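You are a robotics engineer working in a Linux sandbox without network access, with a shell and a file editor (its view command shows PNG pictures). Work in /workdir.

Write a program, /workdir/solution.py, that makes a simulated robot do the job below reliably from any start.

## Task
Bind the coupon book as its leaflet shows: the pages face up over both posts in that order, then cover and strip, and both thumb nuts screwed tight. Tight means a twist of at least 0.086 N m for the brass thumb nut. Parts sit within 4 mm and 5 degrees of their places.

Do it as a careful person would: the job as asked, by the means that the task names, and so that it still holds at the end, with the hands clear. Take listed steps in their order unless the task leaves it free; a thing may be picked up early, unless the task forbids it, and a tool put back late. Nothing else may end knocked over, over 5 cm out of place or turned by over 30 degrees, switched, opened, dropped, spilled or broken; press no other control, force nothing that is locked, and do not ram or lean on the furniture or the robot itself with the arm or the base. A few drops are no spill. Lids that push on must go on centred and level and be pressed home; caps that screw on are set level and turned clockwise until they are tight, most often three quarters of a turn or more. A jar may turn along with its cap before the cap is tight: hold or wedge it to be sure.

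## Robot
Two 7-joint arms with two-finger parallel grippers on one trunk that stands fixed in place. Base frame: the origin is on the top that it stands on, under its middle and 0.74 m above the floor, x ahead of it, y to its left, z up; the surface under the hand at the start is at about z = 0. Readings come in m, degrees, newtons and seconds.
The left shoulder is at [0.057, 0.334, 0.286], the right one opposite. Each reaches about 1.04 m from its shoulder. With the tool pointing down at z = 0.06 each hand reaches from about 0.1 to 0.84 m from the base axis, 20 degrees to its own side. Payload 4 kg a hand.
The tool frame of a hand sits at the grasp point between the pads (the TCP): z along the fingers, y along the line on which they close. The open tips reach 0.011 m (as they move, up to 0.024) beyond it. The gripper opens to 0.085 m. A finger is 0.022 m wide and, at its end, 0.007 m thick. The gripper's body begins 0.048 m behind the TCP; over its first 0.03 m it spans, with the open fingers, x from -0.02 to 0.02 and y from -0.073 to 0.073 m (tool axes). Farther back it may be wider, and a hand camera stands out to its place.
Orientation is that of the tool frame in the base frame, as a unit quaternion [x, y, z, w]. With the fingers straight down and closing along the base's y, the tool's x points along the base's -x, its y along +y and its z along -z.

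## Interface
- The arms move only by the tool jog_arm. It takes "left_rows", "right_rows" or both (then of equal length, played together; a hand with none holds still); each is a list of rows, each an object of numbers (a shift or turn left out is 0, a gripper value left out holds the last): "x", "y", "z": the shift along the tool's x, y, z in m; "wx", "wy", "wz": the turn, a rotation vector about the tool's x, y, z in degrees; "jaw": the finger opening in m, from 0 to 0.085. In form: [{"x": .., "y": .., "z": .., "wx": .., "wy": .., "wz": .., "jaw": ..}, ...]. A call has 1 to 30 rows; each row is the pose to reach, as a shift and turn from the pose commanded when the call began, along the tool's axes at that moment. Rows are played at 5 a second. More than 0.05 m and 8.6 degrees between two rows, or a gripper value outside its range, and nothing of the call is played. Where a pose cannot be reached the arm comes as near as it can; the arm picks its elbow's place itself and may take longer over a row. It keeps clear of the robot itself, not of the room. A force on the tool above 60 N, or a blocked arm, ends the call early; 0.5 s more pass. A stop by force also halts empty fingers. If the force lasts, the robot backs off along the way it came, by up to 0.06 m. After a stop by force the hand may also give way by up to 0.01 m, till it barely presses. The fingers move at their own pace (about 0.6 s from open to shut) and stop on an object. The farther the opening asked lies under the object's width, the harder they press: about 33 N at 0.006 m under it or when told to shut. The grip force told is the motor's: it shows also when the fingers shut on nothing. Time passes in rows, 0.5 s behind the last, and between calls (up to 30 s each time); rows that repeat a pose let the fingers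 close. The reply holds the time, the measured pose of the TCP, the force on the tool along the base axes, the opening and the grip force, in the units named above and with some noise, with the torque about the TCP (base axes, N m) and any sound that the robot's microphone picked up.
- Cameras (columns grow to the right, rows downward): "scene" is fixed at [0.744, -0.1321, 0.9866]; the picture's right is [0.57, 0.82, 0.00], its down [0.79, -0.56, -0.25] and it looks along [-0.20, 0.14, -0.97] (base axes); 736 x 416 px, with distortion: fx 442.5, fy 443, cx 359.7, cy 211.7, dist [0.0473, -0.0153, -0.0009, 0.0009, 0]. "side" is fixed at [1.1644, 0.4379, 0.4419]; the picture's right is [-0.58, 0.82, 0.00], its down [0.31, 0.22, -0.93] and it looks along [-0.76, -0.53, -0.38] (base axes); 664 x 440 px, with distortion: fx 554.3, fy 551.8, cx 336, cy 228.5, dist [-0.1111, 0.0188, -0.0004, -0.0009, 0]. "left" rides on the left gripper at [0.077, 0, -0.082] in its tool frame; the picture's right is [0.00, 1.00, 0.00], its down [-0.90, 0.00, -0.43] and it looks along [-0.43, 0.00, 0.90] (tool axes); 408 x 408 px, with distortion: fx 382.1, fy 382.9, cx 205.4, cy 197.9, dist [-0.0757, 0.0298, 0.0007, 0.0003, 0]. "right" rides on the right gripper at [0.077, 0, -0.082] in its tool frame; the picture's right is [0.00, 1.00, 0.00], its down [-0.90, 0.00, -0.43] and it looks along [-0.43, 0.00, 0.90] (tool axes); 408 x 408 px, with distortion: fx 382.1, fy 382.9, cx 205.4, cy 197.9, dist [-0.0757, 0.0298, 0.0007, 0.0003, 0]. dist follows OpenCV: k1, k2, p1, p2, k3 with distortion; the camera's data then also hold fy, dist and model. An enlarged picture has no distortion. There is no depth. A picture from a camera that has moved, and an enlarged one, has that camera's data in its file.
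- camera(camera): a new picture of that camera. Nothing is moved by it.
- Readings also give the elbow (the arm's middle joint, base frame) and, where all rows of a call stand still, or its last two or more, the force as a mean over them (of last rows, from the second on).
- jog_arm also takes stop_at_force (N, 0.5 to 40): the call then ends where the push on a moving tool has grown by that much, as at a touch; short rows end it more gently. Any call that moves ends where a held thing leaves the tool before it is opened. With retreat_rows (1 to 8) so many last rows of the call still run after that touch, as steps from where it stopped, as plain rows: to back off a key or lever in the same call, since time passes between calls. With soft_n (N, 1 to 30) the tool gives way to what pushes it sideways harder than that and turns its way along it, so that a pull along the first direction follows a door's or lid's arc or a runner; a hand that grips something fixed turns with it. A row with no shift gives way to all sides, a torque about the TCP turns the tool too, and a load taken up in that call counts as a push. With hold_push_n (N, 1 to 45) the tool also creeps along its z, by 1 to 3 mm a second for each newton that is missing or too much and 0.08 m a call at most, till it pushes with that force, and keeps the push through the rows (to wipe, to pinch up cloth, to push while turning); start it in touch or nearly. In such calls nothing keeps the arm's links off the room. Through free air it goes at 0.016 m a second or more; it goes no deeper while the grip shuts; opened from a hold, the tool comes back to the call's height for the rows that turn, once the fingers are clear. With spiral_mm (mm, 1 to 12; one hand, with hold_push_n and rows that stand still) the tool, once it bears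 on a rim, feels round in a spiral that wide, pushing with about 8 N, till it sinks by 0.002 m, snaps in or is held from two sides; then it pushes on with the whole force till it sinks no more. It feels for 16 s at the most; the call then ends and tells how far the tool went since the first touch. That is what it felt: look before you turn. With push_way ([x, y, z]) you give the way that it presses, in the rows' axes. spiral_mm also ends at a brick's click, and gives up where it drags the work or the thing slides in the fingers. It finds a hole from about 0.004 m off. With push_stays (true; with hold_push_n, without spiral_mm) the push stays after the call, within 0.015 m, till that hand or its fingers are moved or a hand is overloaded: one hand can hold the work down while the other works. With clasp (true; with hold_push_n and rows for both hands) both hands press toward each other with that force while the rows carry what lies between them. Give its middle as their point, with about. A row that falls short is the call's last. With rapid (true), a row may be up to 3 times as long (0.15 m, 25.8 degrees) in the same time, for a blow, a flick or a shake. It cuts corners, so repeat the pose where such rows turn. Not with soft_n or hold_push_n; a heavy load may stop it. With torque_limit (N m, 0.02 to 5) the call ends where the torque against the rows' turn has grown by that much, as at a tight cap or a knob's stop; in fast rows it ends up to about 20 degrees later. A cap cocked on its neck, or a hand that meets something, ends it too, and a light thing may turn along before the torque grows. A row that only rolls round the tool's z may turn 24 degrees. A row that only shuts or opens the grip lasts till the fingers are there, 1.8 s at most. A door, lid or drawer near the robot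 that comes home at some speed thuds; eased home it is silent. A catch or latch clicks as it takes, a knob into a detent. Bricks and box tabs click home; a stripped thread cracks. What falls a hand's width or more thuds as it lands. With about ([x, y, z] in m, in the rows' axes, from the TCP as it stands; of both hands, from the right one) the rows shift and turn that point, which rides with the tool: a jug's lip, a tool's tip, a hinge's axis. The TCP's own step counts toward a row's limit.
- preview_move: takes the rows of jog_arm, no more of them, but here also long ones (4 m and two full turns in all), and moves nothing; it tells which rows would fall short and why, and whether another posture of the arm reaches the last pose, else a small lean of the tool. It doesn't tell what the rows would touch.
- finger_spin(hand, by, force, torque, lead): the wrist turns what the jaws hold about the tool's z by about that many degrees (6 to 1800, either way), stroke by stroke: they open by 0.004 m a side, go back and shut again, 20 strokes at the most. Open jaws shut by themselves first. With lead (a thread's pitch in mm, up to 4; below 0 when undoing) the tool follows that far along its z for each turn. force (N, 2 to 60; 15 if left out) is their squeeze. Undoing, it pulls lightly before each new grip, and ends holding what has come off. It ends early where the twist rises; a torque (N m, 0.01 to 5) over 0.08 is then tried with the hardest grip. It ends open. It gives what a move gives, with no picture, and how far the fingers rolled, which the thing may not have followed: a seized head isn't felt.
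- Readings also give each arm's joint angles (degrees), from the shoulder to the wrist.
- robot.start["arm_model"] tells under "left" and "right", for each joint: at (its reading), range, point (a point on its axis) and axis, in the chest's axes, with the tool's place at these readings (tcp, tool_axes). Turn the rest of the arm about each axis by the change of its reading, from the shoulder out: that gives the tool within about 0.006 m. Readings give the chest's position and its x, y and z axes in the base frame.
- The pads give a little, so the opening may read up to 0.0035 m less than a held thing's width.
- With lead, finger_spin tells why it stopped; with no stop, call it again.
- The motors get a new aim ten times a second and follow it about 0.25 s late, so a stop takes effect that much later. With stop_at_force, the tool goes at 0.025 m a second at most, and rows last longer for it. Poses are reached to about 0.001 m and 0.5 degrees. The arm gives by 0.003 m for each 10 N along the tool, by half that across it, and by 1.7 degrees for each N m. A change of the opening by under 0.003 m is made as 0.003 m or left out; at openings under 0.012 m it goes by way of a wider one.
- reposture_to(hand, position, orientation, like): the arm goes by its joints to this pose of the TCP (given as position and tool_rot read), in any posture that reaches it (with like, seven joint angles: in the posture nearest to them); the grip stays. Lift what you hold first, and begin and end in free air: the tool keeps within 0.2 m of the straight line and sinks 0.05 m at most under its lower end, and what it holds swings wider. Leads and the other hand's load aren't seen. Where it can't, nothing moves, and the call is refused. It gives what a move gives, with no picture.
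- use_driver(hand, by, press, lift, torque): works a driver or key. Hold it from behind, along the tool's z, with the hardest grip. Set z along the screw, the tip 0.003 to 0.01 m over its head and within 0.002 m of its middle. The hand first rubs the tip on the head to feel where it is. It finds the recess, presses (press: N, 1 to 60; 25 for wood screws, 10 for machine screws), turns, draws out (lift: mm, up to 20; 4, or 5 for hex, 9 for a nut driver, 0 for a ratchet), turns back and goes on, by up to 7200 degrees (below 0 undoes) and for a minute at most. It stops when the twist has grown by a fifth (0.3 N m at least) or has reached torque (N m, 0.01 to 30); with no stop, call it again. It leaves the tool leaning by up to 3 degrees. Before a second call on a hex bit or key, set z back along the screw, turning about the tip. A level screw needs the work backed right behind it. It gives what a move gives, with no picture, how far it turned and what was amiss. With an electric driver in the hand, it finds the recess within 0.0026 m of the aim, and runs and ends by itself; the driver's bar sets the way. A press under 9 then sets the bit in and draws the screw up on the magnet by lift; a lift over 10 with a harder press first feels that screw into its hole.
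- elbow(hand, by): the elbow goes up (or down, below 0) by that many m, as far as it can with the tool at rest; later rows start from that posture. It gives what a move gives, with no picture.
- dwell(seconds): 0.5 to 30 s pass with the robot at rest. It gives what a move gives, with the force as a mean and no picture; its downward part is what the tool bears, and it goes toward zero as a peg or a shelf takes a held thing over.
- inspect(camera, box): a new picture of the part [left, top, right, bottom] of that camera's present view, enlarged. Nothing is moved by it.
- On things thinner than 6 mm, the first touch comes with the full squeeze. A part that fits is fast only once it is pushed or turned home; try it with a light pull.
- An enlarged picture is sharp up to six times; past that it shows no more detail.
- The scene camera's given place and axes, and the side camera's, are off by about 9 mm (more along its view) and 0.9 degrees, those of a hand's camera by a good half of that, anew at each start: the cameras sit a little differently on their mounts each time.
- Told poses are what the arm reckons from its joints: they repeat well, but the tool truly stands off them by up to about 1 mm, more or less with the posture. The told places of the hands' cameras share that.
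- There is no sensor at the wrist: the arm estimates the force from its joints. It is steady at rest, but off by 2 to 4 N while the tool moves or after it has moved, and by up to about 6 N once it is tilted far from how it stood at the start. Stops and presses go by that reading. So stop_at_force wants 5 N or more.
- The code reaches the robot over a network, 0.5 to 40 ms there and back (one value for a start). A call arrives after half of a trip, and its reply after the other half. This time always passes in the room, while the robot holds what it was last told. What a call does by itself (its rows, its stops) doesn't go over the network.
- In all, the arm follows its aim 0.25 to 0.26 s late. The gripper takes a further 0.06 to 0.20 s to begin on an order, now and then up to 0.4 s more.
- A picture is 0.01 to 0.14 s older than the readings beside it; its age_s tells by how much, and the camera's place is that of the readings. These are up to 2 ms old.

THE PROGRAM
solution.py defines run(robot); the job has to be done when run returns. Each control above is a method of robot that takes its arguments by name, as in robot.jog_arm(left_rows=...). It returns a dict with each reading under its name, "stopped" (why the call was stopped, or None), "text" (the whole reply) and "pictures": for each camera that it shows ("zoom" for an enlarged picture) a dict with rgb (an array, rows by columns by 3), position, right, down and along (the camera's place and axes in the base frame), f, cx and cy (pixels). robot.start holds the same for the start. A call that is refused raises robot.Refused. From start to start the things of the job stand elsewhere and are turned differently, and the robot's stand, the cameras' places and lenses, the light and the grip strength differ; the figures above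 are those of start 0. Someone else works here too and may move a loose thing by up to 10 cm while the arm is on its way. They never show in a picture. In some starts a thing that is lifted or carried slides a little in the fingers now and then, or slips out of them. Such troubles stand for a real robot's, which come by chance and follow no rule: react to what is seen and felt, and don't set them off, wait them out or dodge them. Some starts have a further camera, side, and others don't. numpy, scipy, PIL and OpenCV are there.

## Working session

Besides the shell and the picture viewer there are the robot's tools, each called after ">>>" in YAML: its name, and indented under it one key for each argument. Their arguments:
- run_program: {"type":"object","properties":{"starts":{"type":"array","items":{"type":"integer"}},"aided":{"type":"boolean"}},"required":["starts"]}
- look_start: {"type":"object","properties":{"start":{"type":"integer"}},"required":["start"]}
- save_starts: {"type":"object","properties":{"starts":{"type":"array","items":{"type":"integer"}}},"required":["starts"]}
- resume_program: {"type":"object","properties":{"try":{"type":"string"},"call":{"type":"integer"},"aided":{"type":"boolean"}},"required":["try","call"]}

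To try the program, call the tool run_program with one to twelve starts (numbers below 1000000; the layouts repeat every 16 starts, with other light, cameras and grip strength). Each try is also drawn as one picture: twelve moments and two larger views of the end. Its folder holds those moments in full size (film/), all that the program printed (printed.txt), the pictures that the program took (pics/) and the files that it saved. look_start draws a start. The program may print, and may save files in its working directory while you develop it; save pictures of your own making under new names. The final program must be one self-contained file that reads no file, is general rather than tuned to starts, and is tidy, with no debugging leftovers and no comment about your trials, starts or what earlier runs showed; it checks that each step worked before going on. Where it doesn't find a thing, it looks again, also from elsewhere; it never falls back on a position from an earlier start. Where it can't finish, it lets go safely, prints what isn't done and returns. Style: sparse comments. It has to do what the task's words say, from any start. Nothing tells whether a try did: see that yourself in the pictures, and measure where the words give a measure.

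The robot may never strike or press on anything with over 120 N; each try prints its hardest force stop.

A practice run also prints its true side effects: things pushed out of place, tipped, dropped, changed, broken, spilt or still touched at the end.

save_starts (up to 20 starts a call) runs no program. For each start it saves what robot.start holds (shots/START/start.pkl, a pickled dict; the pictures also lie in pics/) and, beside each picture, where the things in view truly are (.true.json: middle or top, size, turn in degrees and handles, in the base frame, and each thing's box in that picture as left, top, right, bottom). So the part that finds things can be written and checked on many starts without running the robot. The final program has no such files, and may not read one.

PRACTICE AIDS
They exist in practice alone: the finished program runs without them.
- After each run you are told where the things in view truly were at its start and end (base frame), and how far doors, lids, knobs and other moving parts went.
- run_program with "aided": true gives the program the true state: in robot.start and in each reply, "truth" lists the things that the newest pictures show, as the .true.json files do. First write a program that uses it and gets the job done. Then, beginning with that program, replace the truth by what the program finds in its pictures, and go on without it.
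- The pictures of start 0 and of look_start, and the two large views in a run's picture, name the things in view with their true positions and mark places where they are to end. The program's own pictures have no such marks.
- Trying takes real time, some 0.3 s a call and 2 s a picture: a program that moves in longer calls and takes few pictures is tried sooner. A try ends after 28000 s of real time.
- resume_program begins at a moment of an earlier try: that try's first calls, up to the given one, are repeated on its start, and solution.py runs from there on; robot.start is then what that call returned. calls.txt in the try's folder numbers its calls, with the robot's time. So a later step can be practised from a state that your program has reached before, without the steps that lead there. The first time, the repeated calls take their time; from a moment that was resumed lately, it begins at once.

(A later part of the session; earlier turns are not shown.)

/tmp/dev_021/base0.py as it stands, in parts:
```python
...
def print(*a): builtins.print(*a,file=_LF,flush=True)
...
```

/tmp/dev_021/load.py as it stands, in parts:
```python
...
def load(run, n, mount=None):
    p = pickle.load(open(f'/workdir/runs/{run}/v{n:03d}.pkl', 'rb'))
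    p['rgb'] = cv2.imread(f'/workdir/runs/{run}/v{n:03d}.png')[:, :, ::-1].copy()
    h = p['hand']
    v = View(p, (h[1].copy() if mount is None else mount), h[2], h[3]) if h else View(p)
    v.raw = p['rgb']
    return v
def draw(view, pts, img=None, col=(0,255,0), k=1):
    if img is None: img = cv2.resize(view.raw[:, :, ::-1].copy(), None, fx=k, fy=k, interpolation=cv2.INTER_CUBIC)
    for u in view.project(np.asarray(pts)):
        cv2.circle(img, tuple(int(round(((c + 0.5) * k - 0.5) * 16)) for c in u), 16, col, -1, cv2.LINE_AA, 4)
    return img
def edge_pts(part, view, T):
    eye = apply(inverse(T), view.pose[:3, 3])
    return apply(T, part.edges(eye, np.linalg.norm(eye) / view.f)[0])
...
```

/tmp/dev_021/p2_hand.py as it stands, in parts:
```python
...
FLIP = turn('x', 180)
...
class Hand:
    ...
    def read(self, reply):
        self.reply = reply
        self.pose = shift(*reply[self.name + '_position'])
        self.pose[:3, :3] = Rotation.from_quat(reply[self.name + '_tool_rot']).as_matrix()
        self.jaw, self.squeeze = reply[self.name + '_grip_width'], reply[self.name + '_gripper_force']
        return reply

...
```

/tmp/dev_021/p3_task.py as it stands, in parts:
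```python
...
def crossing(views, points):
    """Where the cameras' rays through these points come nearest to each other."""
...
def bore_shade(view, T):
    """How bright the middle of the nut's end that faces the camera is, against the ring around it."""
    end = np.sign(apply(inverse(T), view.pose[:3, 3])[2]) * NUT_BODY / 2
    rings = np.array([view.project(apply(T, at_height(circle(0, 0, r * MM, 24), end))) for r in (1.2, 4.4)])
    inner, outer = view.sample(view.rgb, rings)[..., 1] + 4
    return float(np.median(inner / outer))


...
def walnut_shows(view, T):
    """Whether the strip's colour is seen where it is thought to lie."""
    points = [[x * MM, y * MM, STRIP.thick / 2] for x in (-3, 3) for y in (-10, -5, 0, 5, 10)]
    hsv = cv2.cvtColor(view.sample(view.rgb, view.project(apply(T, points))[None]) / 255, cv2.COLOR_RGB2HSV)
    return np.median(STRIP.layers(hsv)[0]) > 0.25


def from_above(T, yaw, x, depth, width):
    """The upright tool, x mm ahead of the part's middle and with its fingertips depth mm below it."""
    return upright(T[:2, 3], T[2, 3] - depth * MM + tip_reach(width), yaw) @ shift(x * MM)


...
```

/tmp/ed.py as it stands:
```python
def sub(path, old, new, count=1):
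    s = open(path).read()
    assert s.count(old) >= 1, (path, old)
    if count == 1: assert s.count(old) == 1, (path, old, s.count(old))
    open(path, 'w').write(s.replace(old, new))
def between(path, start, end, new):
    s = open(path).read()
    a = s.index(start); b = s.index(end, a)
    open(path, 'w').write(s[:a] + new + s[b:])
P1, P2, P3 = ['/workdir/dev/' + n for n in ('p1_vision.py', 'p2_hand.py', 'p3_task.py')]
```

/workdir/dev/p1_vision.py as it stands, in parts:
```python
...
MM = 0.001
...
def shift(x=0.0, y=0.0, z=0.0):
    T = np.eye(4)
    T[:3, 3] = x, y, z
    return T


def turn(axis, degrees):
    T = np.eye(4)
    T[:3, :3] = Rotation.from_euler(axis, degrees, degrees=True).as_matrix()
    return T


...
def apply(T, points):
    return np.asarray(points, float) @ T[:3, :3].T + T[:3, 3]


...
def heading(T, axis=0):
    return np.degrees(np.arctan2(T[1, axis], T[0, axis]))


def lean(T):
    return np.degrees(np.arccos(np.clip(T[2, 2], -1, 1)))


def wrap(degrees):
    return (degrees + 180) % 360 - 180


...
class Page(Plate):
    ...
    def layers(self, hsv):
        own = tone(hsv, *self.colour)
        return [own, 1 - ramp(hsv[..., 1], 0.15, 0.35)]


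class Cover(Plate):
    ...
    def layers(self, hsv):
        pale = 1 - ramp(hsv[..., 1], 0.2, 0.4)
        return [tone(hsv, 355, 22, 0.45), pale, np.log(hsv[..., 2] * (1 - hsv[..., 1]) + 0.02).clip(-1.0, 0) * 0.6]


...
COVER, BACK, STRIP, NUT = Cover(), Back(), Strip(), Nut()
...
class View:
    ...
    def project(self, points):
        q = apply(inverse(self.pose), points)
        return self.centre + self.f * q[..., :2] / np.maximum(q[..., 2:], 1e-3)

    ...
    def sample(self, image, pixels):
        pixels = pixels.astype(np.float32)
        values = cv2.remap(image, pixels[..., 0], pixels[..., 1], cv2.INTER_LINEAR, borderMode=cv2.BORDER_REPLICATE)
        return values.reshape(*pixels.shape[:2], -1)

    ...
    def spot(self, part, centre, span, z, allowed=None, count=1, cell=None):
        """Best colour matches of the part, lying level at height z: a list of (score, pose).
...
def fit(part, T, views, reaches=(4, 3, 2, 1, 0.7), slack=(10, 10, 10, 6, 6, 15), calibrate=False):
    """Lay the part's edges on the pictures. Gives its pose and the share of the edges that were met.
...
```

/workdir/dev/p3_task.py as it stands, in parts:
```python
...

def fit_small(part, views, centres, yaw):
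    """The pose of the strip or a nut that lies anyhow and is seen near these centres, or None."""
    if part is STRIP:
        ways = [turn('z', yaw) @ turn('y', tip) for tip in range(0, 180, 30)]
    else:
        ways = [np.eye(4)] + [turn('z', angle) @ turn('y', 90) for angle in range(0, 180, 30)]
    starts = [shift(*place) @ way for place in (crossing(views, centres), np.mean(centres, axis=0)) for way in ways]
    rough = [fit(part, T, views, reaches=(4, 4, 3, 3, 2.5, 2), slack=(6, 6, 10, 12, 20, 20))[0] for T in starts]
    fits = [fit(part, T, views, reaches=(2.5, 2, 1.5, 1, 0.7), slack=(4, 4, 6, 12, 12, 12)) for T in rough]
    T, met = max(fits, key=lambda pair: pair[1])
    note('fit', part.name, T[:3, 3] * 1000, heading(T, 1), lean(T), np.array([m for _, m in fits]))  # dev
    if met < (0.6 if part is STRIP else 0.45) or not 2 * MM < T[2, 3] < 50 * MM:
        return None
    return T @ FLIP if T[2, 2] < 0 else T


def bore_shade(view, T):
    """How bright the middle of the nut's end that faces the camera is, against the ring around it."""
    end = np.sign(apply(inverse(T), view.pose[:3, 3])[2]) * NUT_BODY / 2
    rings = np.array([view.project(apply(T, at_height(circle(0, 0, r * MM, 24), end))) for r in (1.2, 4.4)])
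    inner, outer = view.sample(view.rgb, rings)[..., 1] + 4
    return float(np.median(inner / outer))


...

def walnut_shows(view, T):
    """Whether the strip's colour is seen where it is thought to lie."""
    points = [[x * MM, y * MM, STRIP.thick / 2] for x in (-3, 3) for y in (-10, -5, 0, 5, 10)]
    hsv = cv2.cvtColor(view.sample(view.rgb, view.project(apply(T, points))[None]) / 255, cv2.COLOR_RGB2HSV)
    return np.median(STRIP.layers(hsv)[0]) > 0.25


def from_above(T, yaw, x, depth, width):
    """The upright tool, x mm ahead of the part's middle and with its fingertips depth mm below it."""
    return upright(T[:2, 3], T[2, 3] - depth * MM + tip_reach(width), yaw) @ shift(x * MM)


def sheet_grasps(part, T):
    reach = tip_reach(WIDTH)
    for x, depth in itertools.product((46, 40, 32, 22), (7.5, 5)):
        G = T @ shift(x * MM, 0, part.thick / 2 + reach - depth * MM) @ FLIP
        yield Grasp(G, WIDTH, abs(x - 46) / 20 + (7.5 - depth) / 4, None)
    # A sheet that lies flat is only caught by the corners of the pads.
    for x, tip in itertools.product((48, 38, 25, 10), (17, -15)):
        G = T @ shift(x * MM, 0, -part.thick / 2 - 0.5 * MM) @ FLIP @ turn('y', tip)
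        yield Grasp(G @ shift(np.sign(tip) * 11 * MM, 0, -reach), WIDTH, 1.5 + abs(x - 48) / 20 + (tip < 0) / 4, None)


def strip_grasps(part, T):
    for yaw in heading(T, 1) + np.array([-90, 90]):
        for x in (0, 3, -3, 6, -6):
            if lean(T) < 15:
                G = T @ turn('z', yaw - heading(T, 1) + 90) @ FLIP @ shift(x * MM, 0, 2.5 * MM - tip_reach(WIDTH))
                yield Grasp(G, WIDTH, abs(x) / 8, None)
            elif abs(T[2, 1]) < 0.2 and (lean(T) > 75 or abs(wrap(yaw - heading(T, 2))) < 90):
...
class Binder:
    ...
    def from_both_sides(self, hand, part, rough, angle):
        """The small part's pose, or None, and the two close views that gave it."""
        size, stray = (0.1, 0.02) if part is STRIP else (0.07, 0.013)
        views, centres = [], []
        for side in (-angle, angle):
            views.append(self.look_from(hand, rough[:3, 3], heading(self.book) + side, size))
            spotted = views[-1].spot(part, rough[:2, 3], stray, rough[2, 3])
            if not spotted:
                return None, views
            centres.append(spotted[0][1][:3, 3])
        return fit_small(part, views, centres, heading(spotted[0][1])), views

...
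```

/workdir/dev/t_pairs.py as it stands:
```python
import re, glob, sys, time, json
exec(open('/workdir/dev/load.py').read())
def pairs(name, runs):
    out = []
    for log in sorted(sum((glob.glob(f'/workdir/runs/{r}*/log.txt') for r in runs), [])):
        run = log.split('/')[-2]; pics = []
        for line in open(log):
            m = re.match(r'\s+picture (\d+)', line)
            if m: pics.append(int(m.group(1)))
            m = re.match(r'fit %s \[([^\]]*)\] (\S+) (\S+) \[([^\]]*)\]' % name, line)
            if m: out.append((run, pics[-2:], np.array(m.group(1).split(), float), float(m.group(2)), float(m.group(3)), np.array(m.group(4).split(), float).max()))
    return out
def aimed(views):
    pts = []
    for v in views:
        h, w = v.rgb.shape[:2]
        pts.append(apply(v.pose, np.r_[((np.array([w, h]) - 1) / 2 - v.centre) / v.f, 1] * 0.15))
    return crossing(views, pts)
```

View /workdir/t.png

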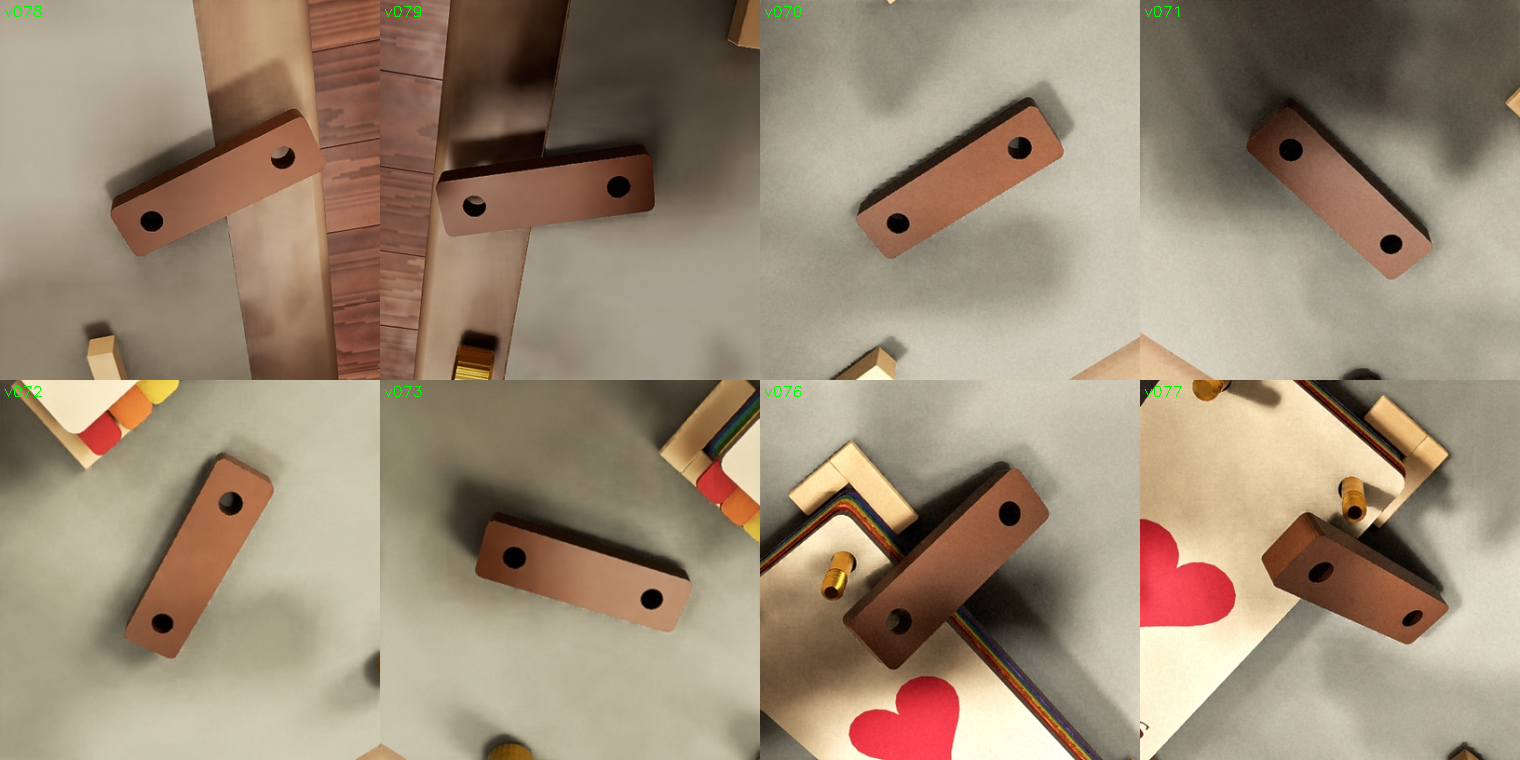

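```bash
cd /workdir; cat > /tmp/e.py <<'EOF'
exec(open('/tmp/ed.py').read())
between(P3, "def fit_small(", "def bore_shade(", '''def walnut_shows(view, T):
    """Whether the strip's colour is seen where it is thought to lie."""
    points = [[x * MM, y * MM, 0] for x in (-2, 2) for y in range(-12, 13, 4)]
    hsv = cv2.cvtColor(view.sample(view.rgb, view.project(apply(T, points))[None]) / 255, cv2.COLOR_RGB2HSV)
    return np.median(STRIP.layers(hsv)[0]) > 0.25


def fit_small(part, views, guesses):
    """The pose of the strip or a nut that lies anyhow and is roughly seen at a guess in each view, or None."""
    centres = [T[:3, 3] for T in guesses]
    if part is STRIP:
        first, second = map(heading, guesses)
        along = turn('z', first + wrap(2 * (second - first)) / 4)
        ways = [along @ turn('x', slope) @ turn('y', tip) for slope in (0, 22, -22, 45, -45) for tip in range(0, 180, 30)]
    else:
        ways = [np.eye(4)] + [turn('z', angle) @ turn('y', 90) for angle in range(0, 180, 30)]
    best, most = None, 0.5 if part is STRIP else 0.45
    for way, place in itertools.product(ways, (crossing(views, centres), np.mean(centres, axis=0))):
        T, _ = fit(part, shift(*place) @ way, views, reaches=(5, 4, 3, 3, 2.5, 2), slack=(6, 6, 10, 15, 20, 20))
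        T, met = fit(part, T, views, reaches=(2.5, 2, 1.5, 1, 0.7), slack=(4, 4, 6, 12, 12, 12))
        if met > most and 2 * MM < T[2, 3] < 55 * MM and (part is NUT or all(walnut_shows(view, T) for view in views)):
            best, most = T @ FLIP if T[2, 2] < 0 else T, met
        if most > 0.88:
            break
    note('fit', part.name, None if best is None else (best[:3, 3] * 1000, heading(best, 1), lean(best), np.degrees(np.arcsin(best[2, 1]))), most)  # dev
    return best


''')
between(P3, 'def walnut_shows(view, T):\n    """Whether the strip\'s colour is seen where it is thought to lie."""\n    points = [[x * MM, y * MM, STRIP', "def from_above(", "")
sub(P3, "        views, centres = [], []\n        for side in (-angle, angle):", "        views, guesses = [], []\n        for side in (-angle, angle):")
sub(P3, "            centres.append(spotted[0][1][:3, 3])\n        return fit_small(part, views, centres, heading(spotted[0][1])), views", "            guesses.append(spotted[0][1])\n        return fit_small(part, views, guesses), views")
EOF
python3 /tmp/e.py; cat > /tmp/t2.py <<'EOF'
exec(open('/workdir/dev/t_pairs.py').read())
note = lambda *a: None
_fs = fit_small
name = sys.argv[1]; part = {'strip': STRIP, 'nut': NUT}[name]
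from multiprocessing import Pool
def job(a):
    run, ns, p, yaw, ln, met = a
    cv2.setNumThreads(1)
    views = [load(run, n) for n in ns]
    rough = aimed(views)
    g = [v.spot(part, rough[:2], 0.02 if part is STRIP else 0.013, rough[2]) for v in views]
    if not all(g): return f'{run} {ns} old {p} {met} -> no spot'
    log = []
    globals()['note'] = lambda *x: log.append(x)
    t0 = time.time()
    T = fit_small(part, views, [x[0][1] for x in g])
    return f'{run} {ns} old {p} {ln:.0f} {met} -> {[round(float(x[0][0]),2) for x in g]} ' + ('None' if T is None else f'{T[:3,3]*1000} lean {lean(T):.0f} slope {np.degrees(np.arcsin(T[2,1])):.0f} met {log[-1][-1]:.2f}') + f' {time.time()-t0:.1f}s'
with Pool(8) as pool:
    for s in pool.imap(job, pairs(name, sys.argv[2:])): print(s)
EOF
nproc; OMP_NUM_THREADS=1 OPENBLAS_NUM_THREADS=1 timeout 570 python3 /tmp/t2.py strip 018 021
```

```text
2
018_start18 [67, 68] old [628.24  89.07  12.33] 1 0.93 -> [0.88, 0.85] [628.24  89.07  12.33] lean 1 slope -0 met 0.93 0.4s
018_start19 [64, 65] old [582.93  82.46  13.32] 179 0.89 -> [1.27, 1.07] [582.93  82.46  13.32] lean 1 slope 0 met 0.89 0.5s
018_start20 [69, 70] old [566.33  33.19  13.24] 0 0.93 -> [1.22, 1.14] [566.33  33.19  13.24] lean 0 slope 0 met 0.93 0.4s
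018_start21 [85, 86] old [ 602.52 -105.77    7.59] 141 0.82 -> [1.29, 1.19] [ 602.52 -105.77    7.59] lean 39 slope -0 met 0.82 19.2s
018_start21 [89, 90] old [ 503.33 -122.52   13.4 ] 179 0.91 -> [1.06, 1.07] [ 503.33 -122.52   13.4 ] lean 1 slope 0 met 0.91 0.4s
018_start31 [64, 65] old [427.34  99.8   20.51] 0.24 -> no spot
018_start31 [67, 68] old [ 302.79 -162.99  -15.19] 61 0.46 -> [0.46, 0.47] None 20.0s
018_start31 [69, 70] old [ 294.84 -129.34    0.44] 150 0.5 -> [0.46, 0.5] None 18.4s
018_start31 [73, 74] old [657.58  73.76   7.93] 90 0.9 -> [0.77, 0.91] [657.58  73.76   7.94] lean 90 slope -0 met 0.90 2.6s
018_start31 [77, 78] old [441.85 408.2   13.19] 179 0.96 -> [1.18, 1.43] [441.85 408.2   13.19] lean 1 slope 0 met 0.96 0.4s
018_start31 [86, 87] old [411.19 235.07  12.78] 2 0.93 -> [0.91, 1.09] [411.19 235.07  12.78] lean 2 slope -0 met 0.93 0.4s
021_start24 [71, 72] old [589.39  46.01  13.13] 179 0.96 -> [1.03, 0.84] [589.39  46.01  13.13] lean 1 slope 0 met 0.96 0.4s
021_start24 [77, 78] old [435.29 101.32 -11.4 ] 93 0.15 -> [1.1, 1.07] [406.53 101.49  32.25] lean 0 slope -0 met 0.88 0.5s
021_start24 [79, 80] old [406.48  95.55  35.16] 7 0.55 -> [0.98, 1.36] [406.54 101.61  32.52] lean 0 slope -0 met 0.80 18.3s
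021_start24 [81, 82] old [371.08 100.48   5.91] 42 0.68 -> [0.56, 0.52] [370.77  99.77   6.8 ] lean 42 slope 1 met 0.68 19.0s
021_start24 [85, 86] old [438.75 100.3  -11.6 ] 27 0.14 -> [1.04, 1.22] [406.61 101.54  32.37] lean 0 slope 0 met 0.92 0.3s
021_start24 [87, 88] old [406.7   96.04  35.31] 173 0.48 -> [0.95, 1.39] [406.59 101.63  32.52] lean 1 slope -0 met 0.84 19.4s
021_start24 [89, 90] old [421.57  90.84  26.12] 19 0.2 -> [1.05, 1.02] [406.51 101.62  32.5 ] lean 1 slope -0 met 0.84 20.2s
021_start24 [91, 92] old [406.44 101.7   32.39] 180 0.82 -> [1.3, 1.36] [406.53 101.7   32.42] lean 1 slope 0 met 0.82 19.0s
021_start33 [72, 73] old [512.79 -59.82  12.98] 1 0.74 -> [0.99, 0.7] [512.79 -59.82  12.99] lean 1 slope 0 met 0.74 18.8s
021_start33 [76, 77] old [ 458.86 -142.31   13.16] 1 0.82 -> [0.92, 0.76] [ 458.86 -142.31   13.16] lean 1 slope -0 met 0.82 18.0s
021_start33 [82, 83] old [424.2   83.13  38.86] 173 0.65 -> [1.18, 0.86] [424.33  83.28  38.87] lean 8 slope 7 met 0.65 18.1s
021_start33 [86, 87] old [426.93  82.55  32.75] 1 0.89 -> [1.07, 0.91] [426.93  82.55  32.75] lean 1 slope -0 met 0.89 0.8s
021_start38 [70, 71] old [510.47 -49.6   13.51] 1 0.91 -> [1.19, 0.92] [510.47 -49.61  13.51] lean 1 slope -0 met 0.91 0.3s
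021_start39 [85, 86] old [527.85  84.88  13.3 ] 1 0.96 -> [1.02, 1.13] [527.85  84.88  13.3 ] lean 1 slope 0 met 0.96 0.3s
021_start39 [91, 92] old [444.94 -61.58  36.59] 14 0.19 -> [0.5, 0.37] None 17.4s
021_start39 [93, 94] old [450.45 -70.83  30.72] 73 0.22 -> [0.53, 0.32] None 17.9s
021_start39 [95, 96] old [400.73 -92.35  20.32] 73 0.6 -> [0.4, 0.39] [399.15 -93.1   21.39] lean 55 slope -0 met 0.56 18.1s
021_start39 [99, 100] old [448.81 -65.79  32.08] 62 0.19 -> [0.62, 0.4] None 18.0s
021_start39 [101, 102] old [450.91 -71.74  31.26] 72 0.2 -> [0.62, 0.39] None 17.6s
021_start39 [103, 104] old [462.54 -98.74  15.45] 37 0.16 -> [0.98, 0.52] [462.58 -96.44  24.98] lean 33 slope 32 met 0.52 18.7s
021_start39 [105, 106] old [459.2  -93.95  15.99] 19 0.37 -> [1.42, 0.75] [461.92 -93.84  25.86] lean 26 slope 25 met 0.82 17.5s
021_start39 [107, 108] old [403.57 -86.53   9.97] 65 0.52 -> [0.39, 0.43] None 17.5s
021_start39 [113, 114] old [466.61 -98.26  14.83] 65 0.15 -> [0.97, 0.54] None 19.3s
021_start39 [115, 116] old [460.1  -95.25  17.57] 19 0.35 -> [1.4, 0.74] [461.75 -93.84  25.36] lean 27 slope 25 met 0.71 19.6s
021_start39 [117, 118] old [448.86 -65.17  31.26] 60 0.18 -> [0.59, 0.37] None 18.0s
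021_start39 [119, 120] old [451.16 -67.61  33.42] 25 0.2 -> [0.58, 0.4] None 17.3s
021_start39 [121, 122] old [ 465.92 -100.29   19.64] 13 0.32 -> [0.8, 0.56] [464.   -98.57  23.04] lean 26 slope 25 met 0.62 18.9s
021_start39 [124, 125] old [448.95 -65.34  31.42] 60 0.16 -> [0.57, 0.38] None 22.8s
021_start39 [126, 127] old [451.24 -71.09  31.09] 72 0.19 -> [0.57, 0.37] None 23.1s
021_start39 [128, 129] old [462.73 -93.65  19.24] 10 0.39 -> [0.93, 0.57] [462.24 -95.86  25.66] lean 32 slope 31 met 0.54 23.8s
021_start39 [130, 131] old [458.92 -94.    15.67] 174 0.39 -> [1.46, 0.69] [461.7  -94.01  25.4 ] lean 26 slope 25 met 0.83 26.5s
021_start39 [132, 133] old [443.32 -58.59  37.88] 0.17 -> no spot
021_start39 [138, 139] old [449.98 -60.05  28.67] 145 0.21 -> [0.53, 0.36] None 25.1s
021_start39 [140, 141] old [452.96 -66.21  31.33] 107 0.21 -> [0.55, 0.4] None 26.9s
021_start39 [142, 143] old [467.31 -94.41   9.73] 16 0.31 -> [0.94, 0.54] [463.7  -98.72  23.69] lean 26 slope 25 met 0.59 27.8s
021_start39 [144, 145] old [458.82 -93.99  16.59] 171 0.35 -> [1.41, 0.74] [461.73 -93.94  25.14] lean 26 slope 25 met 0.70 27.2s
021_start39 [146, 147] old [447.62 -60.15  25.83] 0.21 -> no spot
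021_start39 [152, 153] old [463.51 -98.9   14.31] 35 0.15 -> [0.97, 0.55] [461.41 -93.9   26.37] lean 27 slope 25 met 0.87 42.0s
021_start39 [154, 155] old [461.22 -93.68  25.09] 155 0.59 -> [1.41, 0.73] [461.49 -93.82  25.85] lean 27 slope 25 met 0.88 7.5s
021_start39 [156, 157] old [446.51 -66.03  37.61] 60 0.16 -> [0.56, 0.37] None 44.2s
021_start39 [158, 159] old [451.34 -71.86  31.9 ] 71 0.2 -> [0.58, 0.38] None 44.6s
021_start39 [160, 161] old [466.45 -98.97  15.03] 159 0.23 -> [0.84, 0.57] [463.45 -99.08  24.27] lean 27 slope 25 met 0.60 45.2s
021_start39 [163, 164] old [448.79 -64.8   31.65] 59 0.2 -> [0.56, 0.36] None 46.2s
021_start39 [165, 166] old [451.19 -71.28  30.8 ] 72 0.2 -> [0.57, 0.38] None 45.4s
021_start39 [167, 168] old [467.53 -96.98  14.01] 159 0.3 -> [0.93, 0.57] [461.39 -94.14  26.08] lean 27 slope 25 met 0.86 46.4s
021_start39 [169, 170] old [461.44 -93.37  25.9 ] 168 0.45 -> [1.43, 0.7] [461.89 -93.98  25.36] lean 26 slope 25 met 0.75 46.0s
021_start39 [171, 172] old [443.32 -58.5   37.83] 0.17 -> no spot
021_start39 [177, 178] old [448.71 -65.65  32.27] 61 0.18 -> [0.57, 0.38] None 30.9s
021_start39 [179, 180] old [451.29 -71.53  32.26] 71 0.2 -> [0.54, 0.37] None 30.6s
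021_start39 [181, 182] old [462.74 -99.21  14.63] 39 0.16 -> [0.95, 0.55] [463.89 -98.91  23.36] lean 26 slope 25 met 0.59 28.8s
021_start39 [183, 184] old [461.3  -93.36  22.91] 162 0.45 -> [1.43, 0.72] [461.64 -93.96  25.64] lean 27 slope 25 met 0.87 28.4s
021_start39 [185, 186] old [443.48 -56.48  35.48] 0.16 -> no spot
021_start39 [188, 189] old [464.12 -98.97  11.46] 153 0.21 -> [0.94, 0.56] [462.63 -96.29  24.58] lean 32 slope 32 met 0.53 28.0s
021_start39 [190, 191] old [459.41 -93.69  15.48] 9 0.35 -> [1.41, 0.73] [461.88 -93.85  25.36] lean 27 slope 25 met 0.72 27.8s
021_start39 [192, 193] old [450.12 -61.27  30.43] 147 0.18 -> [0.57, 0.4] None 28.0s
021_start39 [194, 195] old [451.13 -71.54  30.79] 71 0.21 -> [0.58, 0.39] None 28.4s
021_start39 [196, 197] old [406.63 -88.04  10.2 ] 112 0.46 -> [0.44, 0.44] None 35.6s
021_start39 [199, 200] old [449.15 -60.47  30.68] 0.18 -> no spot
021_start39 [201, 202] old [452.76 -65.07  33.54] 0.21 -> no spot
021_start39 [207, 208] old [463.52 -94.13  16.64] 13 0.36 -> [0.96, 0.58] [461.44 -93.86  26.13] lean 27 slope 25 met 0.86 35.2s
021_start39 [209, 210] old [461.32 -93.46  26.53] 14 0.49 -> [1.4, 0.66] [461.89 -93.95  25.99] lean 26 slope 25 met 0.82 35.4s
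021_start39 [211, 212] old [409.59 -96.15  12.62] 71 0.52 -> [0.37, 0.37] None 33.8s
021_start39 [219, 220] old [398.09 -82.62  13.99] 79 0.34 -> [0.32, 0.36] None 37.8s
021_start39 [223, 224] old [429.72 -46.59  24.5 ] 0.18 -> no spot
021_start39 [232, 233] old [816.85 -94.64  16.73] 17 0.18 -> [0.42, 0.34] None 37.5s
021_start39 [244, 245] old [130.71 206.5   10.99] 80 0.51 -> [0.48, 0.55] None 38.9s
021_start39 [246, 247] old [102.12 220.03  10.93] 111 0.09 -> [0.59, 0.58] [130.   207.91   2.53] lean 81 slope 0 met 0.51 35.8s
021_start39 [250, 251] old [138.45 208.98   9.74] 60 0.48 -> [0.5, 0.49] None 39.8s
021_start39 [252, 253] old [136.74 213.39  -6.81] 85 0.69 -> [0.54, 0.59] [136.63 212.54   3.85] lean 89 slope 37 met 0.53 38.5s
021_start41 [76, 77] old [560.47 158.26  13.38] 1 0.93 -> [1.04, 1.02] [560.47 158.26  13.39] lean 1 slope -0 met 0.93 0.7s
021_start41 [82, 83] old [374.76  98.85  12.01] 111 0.53 -> [0.65, 0.61] [373.6   95.26  11.49] lean 67 slope 1 met 0.56 40.3s
021_start41 [85, 86] old [420.24  86.14  24.04] 18 0.24 -> [1.08, 0.95] [406.63  94.74  32.37] lean 1 slope 0 met 0.82 42.9s
021_start41 [87, 88] old [406.41  94.77  33.01] 1 0.92 -> [1.12, 1.18] [406.41  94.77  33.01] lean 1 slope -0 met 0.92 0.6s
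021_start41 [91, 92] old [415.31  98.34  34.26] 23 0.15 -> [1.07, 1.1] [406.44  95.02  32.43] lean 0 slope -0 met 0.92 0.8s
021_start41 [93, 94] old [406.52  94.82  32.63] 1 0.89 -> [1.13, 1.28] [406.52  94.82  32.63] lean 1 slope -0 met 0.89 0.6s
021_start43 [82, 83] old [548.34 117.21  12.58] 179 0.88 -> [1.12, 0.9] [548.33 117.21  12.59] lean 1 slope -0 met 0.88 0.7s
021_start43 [88, 89] old [390.03 -37.67  32.19] 0 0.84 -> [1.03, 1.32] [390.03 -37.67  32.19] lean 0 slope -0 met 0.84 41.6s
021_start43 [92, 93] old [389.98 -37.56  32.13] 2 0.8 -> [1.06, 1.02] [389.98 -37.56  32.13] lean 2 slope -0 met 0.80 43.0s
021_start44 [76, 77] old [617.59 -42.32  13.05] 0 0.95 -> [0.92, 1.0] [617.59 -42.32  13.05] lean 0 slope -0 met 0.95 0.7s
021_start45 [75, 76] old [515.23 -63.72  13.01] 1 0.83 -> [1.41, 0.87] [515.23 -63.72  13.01] lean 1 slope -0 met 0.83 42.4s
021_start46 [70, 71] old [503.41 -80.92  12.71] 1 0.74 -> [0.89, 0.68] [503.4  -80.92  12.72] lean 1 slope -0 met 0.74 45.2s
021_start46 [76, 77] old [450.64  98.8   24.04] 158 0.63 -> [0.67, 1.06] [450.59 100.02  26.66] lean 31 slope -31 met 0.96 19.8s
021_start46 [80, 81] old [445.78  95.38  29.82] 17 0.47 -> [0.85, 1.02] [447.83  97.59  28.91] lean 25 slope 25 met 0.62 47.6s
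021_start46 [82, 83] old [448.04  97.85  30.2 ] 125 0.33 -> [0.9, 1.23] [450.06  99.93  26.91] lean 31 slope -31 met 0.92 19.0s
021_start46 [84, 85] old [445.48  67.3   30.05] 0.18 -> no spot
021_start46 [86, 87] old [442.36  53.71  24.51] 1 0.33 -> [0.52, 0.34] None 47.0s
021_start46 [88, 89] old [406.78  89.58  12.33] 69 0.49 -> [0.54, 0.59] [404.13  88.01   9.91] lean 69 slope 35 met 0.62 47.5s
021_start46 [95, 96] old [445.84  95.3   29.24] 16 0.43 -> [0.84, 1.01] [450.31  99.68  26.38] lean 31 slope -31 met 0.83 47.1s
021_start46 [97, 98] old [447.9   99.23  14.21] 166 0.42 -> [0.9, 1.2] [449.99  99.8   26.77] lean 31 slope -31 met 0.92 13.2s
021_start46 [99, 100] old [446.49  62.02  32.79] 63 0.15 -> [0.52, 0.62] None 44.7s
021_start46 [101, 102] old [446.94  57.22  33.14] 149 0.13 -> [0.58, 0.55] None 44.1s
021_start46 [103, 104] old [407.    90.11  11.92] 69 0.44 -> [0.5, 0.54] [405.25  84.78   2.61] lean 65 slope -27 met 0.56 44.7s
021_start46 [107, 108] old [445.73  95.46  29.4 ] 16 0.44 -> [0.98, 1.03] [450.04  99.88  26.96] lean 31 slope 31 met 0.89 14.3s
021_start46 [109, 110] old [447.33  98.08  26.17] 6 0.38 -> [0.85, 1.27] [450.01  99.87  26.95] lean 31 slope -31 met 0.87 43.5s
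021_start46 [111, 112] old [445.52  67.49  30.09] 13 0.19 -> [0.31, 0.43] None 46.0s
021_start46 [113, 114] old [442.58  53.41  24.15] 7 0.26 -> [0.54, 0.42] None 36.8s
021_start46 [115, 116] old [443.34  52.76  24.56] 0.32 -> no spot
021_start46 [121, 122] old [450.11  97.94  23.12] 22 0.6 -> [0.88, 1.01] [449.68  98.47  25.79] lean 35 slope 35 met 0.62 36.5s
021_start46 [125, 126] old [550.51 -12.17  12.62] 1 0.87 -> [1.13, 1.02] [550.51 -12.17  12.63] lean 1 slope 0 met 0.87 36.3s
021_start46 [129, 130] old [551.7  -13.92  12.39] 1 0.86 -> [1.12, 1.01] [551.7  -13.92  12.39] lean 1 slope 0 met 0.86 35.4s
021_start46 [133, 134] old [552.14 -13.79  13.  ] 0 0.89 -> [1.13, 1.03] [552.14 -13.79  13.  ] lean 0 slope -0 met 0.89 0.6s
021_start46 [137, 138] old [551.97 -13.91  13.09] 180 0.88 -> [1.1, 0.99] [551.97 -13.91  13.09] lean 0 slope -0 met 0.88 0.3s
021_start46 [141, 142] old [553.08 -13.6   12.64] 180 0.92 -> [0.9, 1.01] [553.08 -13.6   12.64] lean 0 slope -0 met 0.92 0.4s
021_start46 [145, 146] old [ 288.55 -231.01   12.42] 0 0.94 -> [0.75, 0.8] [ 288.56 -231.01   12.42] lean 0 slope -0 met 0.94 0.4s
021_start58 [76, 77] old [ 543.91 -136.95   12.71] 0 0.56 -> [0.61, 0.41] [ 548.54 -138.88   14.07] lean 4 slope 4 met 0.58 30.7s
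021_start58 [78, 79] old [ 544.13 -136.89   13.09] 0 0.62 -> [0.67, 0.87] [ 544.13 -136.89   13.09] lean 0 slope -0 met 0.62 30.5s
```

```bash
cd /workdir; cat > /tmp/t3.py <<'EOF'
exec(open('/workdir/dev/t_pairs.py').read())
def share(view, T):
    points = [[x * MM, y * MM, 0] for x in (-5, 0, 5) for y in (-26, -11, -7, -3, 3, 7, 11, 26)]
    hsv = cv2.cvtColor(view.sample(view.rgb, view.project(apply(T, points))[None]) / 255, cv2.COLOR_RGB2HSV)
    return np.mean((STRIP.layers(hsv)[0] > 0.25) & (abs(hsv[..., 0] - 16) < 9))
import pickle
cases = [('018_start21', 85), ('018_start31', 73), ('021_start24', 79), ('021_start24', 81), ('021_start33', 72), ('021_start33', 82), ('021_start39', 95), ('021_start39', 103), ('021_start39', 121), ('021_start39', 142), ('021_start39', 246), ('021_start39', 252), ('021_start41', 82), ('021_start46', 70), ('021_start46', 80), ('021_start46', 88), ('021_start46', 103), ('021_start46', 121), ('021_start58', 76), ('021_start58', 78), ('019_start28', 97), ('019_start28', 126)]
from multiprocessing import Pool
def job(a):
    run, n = a
    views = [load(run, n), load(run, n + 1)]
    rough = aimed(views)
    g = [v.spot(STRIP, rough[:2], 0.02, rough[2]) for v in views]
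    if not all(g): return run, n, None
    return run, n, fit_small(STRIP, views, [x[0][1] for x in g])
note = lambda *a: None
with Pool(2) as pool: res = pool.map(job, cases, 1)
pickle.dump(res, open('/tmp/res.pkl', 'wb'))
imgs = []
for run, n, T in res:
    if T is None: print(run, n, None); continue
    views = [load(run, n), load(run, n + 1)]
    out = []
    for y in (0, 3, -3, 6, -6):
        P, _ = fit(STRIP, T @ shift(y=y * MM), views, reaches=(3, 2.5, 2), slack=(6, 6, 10, 15, 20, 20))
        P, met = fit(STRIP, P, views, reaches=(2, 1.5, 1, 0.7), slack=(4, 4, 6, 12, 12, 12))
        out.append((met, P))
    met, P = max(out, key=lambda o: o[0])
    print(run, n, T[:3, 3] * 1000, np.array([o[0] for o in out]), P[:3, 3] * 1000, [round(share(v, P), 2) for v in views])
    for v in views: imgs.append(cv2.resize(draw(v, edge_pts(STRIP, v, P)), (250, 250)))
while len(imgs) % 8: imgs.append(imgs[-1] * 0)
cv2.imwrite('/workdir/t.png', np.vstack([np.hstack(imgs[i:i + 8]) for i in range(0, len(imgs), 8)]))
EOF
OMP_NUM_THREADS=1 OPENBLAS_NUM_THREADS=1 timeout 570 python3 /tmp/t3.py
```

```text
018_start21 85 [ 602.52 -105.77    7.59] [0.82 0.82 0.82 0.64 0.58] [ 602.52 -105.77    7.59] [np.float64(1.0), np.float64(1.0)]
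018_start31 73 [657.58  73.76   7.94] [0.9  0.9  0.9  0.61 0.58] [657.58  73.76   7.93] [np.float64(1.0), np.float64(1.0)]
021_start24 79 [406.54 101.61  32.52] [0.8  0.6  0.62 0.46 0.55] [406.54 101.61  32.52] [np.float64(1.0), np.float64(1.0)]
021_start24 81 [370.77  99.77   6.8 ] [0.68 0.65 0.66 0.63 0.63] [371.28 100.16   5.39] [np.float64(0.33), np.float64(0.29)]
021_start33 72 [512.79 -59.82  12.99] [0.74 0.74 0.74 0.43 0.45] [512.79 -59.82  12.99] [np.float64(1.0), np.float64(1.0)]
021_start33 82 [424.33  83.28  38.87] [0.65 0.65 0.84 0.53 0.57] [427.73  82.9   32.52] [np.float64(1.0), np.float64(1.0)]
021_start39 95 [399.15 -93.1   21.39] [0.56 0.55 0.55 0.52 0.55] [399.16 -94.58  24.19] [np.float64(0.12), np.float64(0.04)]
021_start39 103 [462.58 -96.44  24.98] [0.52 0.82 0.59 0.82 0.54] [461.45 -94.05  26.46] [np.float64(1.0), np.float64(1.0)]
021_start39 121 [464.   -98.57  23.04] [0.62 0.93 0.62 0.93 0.57] [461.84 -93.87  25.41] [np.float64(1.0), np.float64(1.0)]
021_start39 142 [463.7  -98.72  23.69] [0.6  0.9  0.59 0.9  0.52] [461.6  -93.89  25.79] [np.float64(1.0), np.float64(1.0)]
021_start39 246 [130.   207.91   2.53] [0.48 0.5  0.47 0.51 0.47] [125.08 203.62   2.78] [np.float64(0.92), np.float64(0.88)]
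021_start39 252 [136.63 212.54   3.85] [0.6  0.59 0.67 0.59 0.67] [139.58 215.69  -6.57] [np.float64(0.79), np.float64(0.79)]
021_start41 82 [373.6   95.26  11.49] [0.36 0.4  0.34 0.38 0.5 ] [372.98  89.13  11.2 ] [np.float64(0.0), np.float64(0.0)]
021_start46 70 [503.4  -80.92  12.72] [0.74 0.74 0.74 0.6  0.51] [503.41 -80.92  12.71] [np.float64(1.0), np.float64(1.0)]
021_start46 80 [447.83  97.59  28.91] [0.62 0.64 0.93 0.52 0.93] [450.23  99.76  26.96] [np.float64(1.0), np.float64(1.0)]
021_start46 88 [404.13  88.01   9.91] [0.62 0.61 0.55 0.62 0.51] [402.91  88.63  13.53] [np.float64(0.08), np.float64(0.0)]
021_start46 103 [405.25  84.78   2.61] [0.41 0.48 0.43 0.62 0.4 ] [409.41  85.1   -6.51] [np.float64(0.0), np.float64(0.04)]
021_start46 121 [449.68  98.47  25.79] [0.78 0.78 0.78 0.57 0.54] [450.34  99.84  26.83] [np.float64(1.0), np.float64(1.0)]
021_start58 76 [ 548.54 -138.88   14.07] [0.79 0.79 0.8  0.54 0.56] [ 549.51 -139.85   12.74] [np.float64(1.0), np.float64(1.0)]
021_start58 78 [ 544.13 -136.89   13.09] [0.62 0.62 0.9  0.54 0.9 ] [ 549.54 -139.71   13.08] [np.float64(1.0), np.float64(1.0)]
019_start28 97 [389.23 -98.68  32.92] [0.61 0.63 0.61 0.67 0.54] [387.91 -89.31  33.37] [np.float64(0.54), np.float64(0.54)]
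019_start28 126 [392.74 -90.54  36.62] [0.92 0.92 0.92 0.62 0.65] [392.73 -90.51  36.64] [np.float64(0.88), np.float64(0.96)]
```

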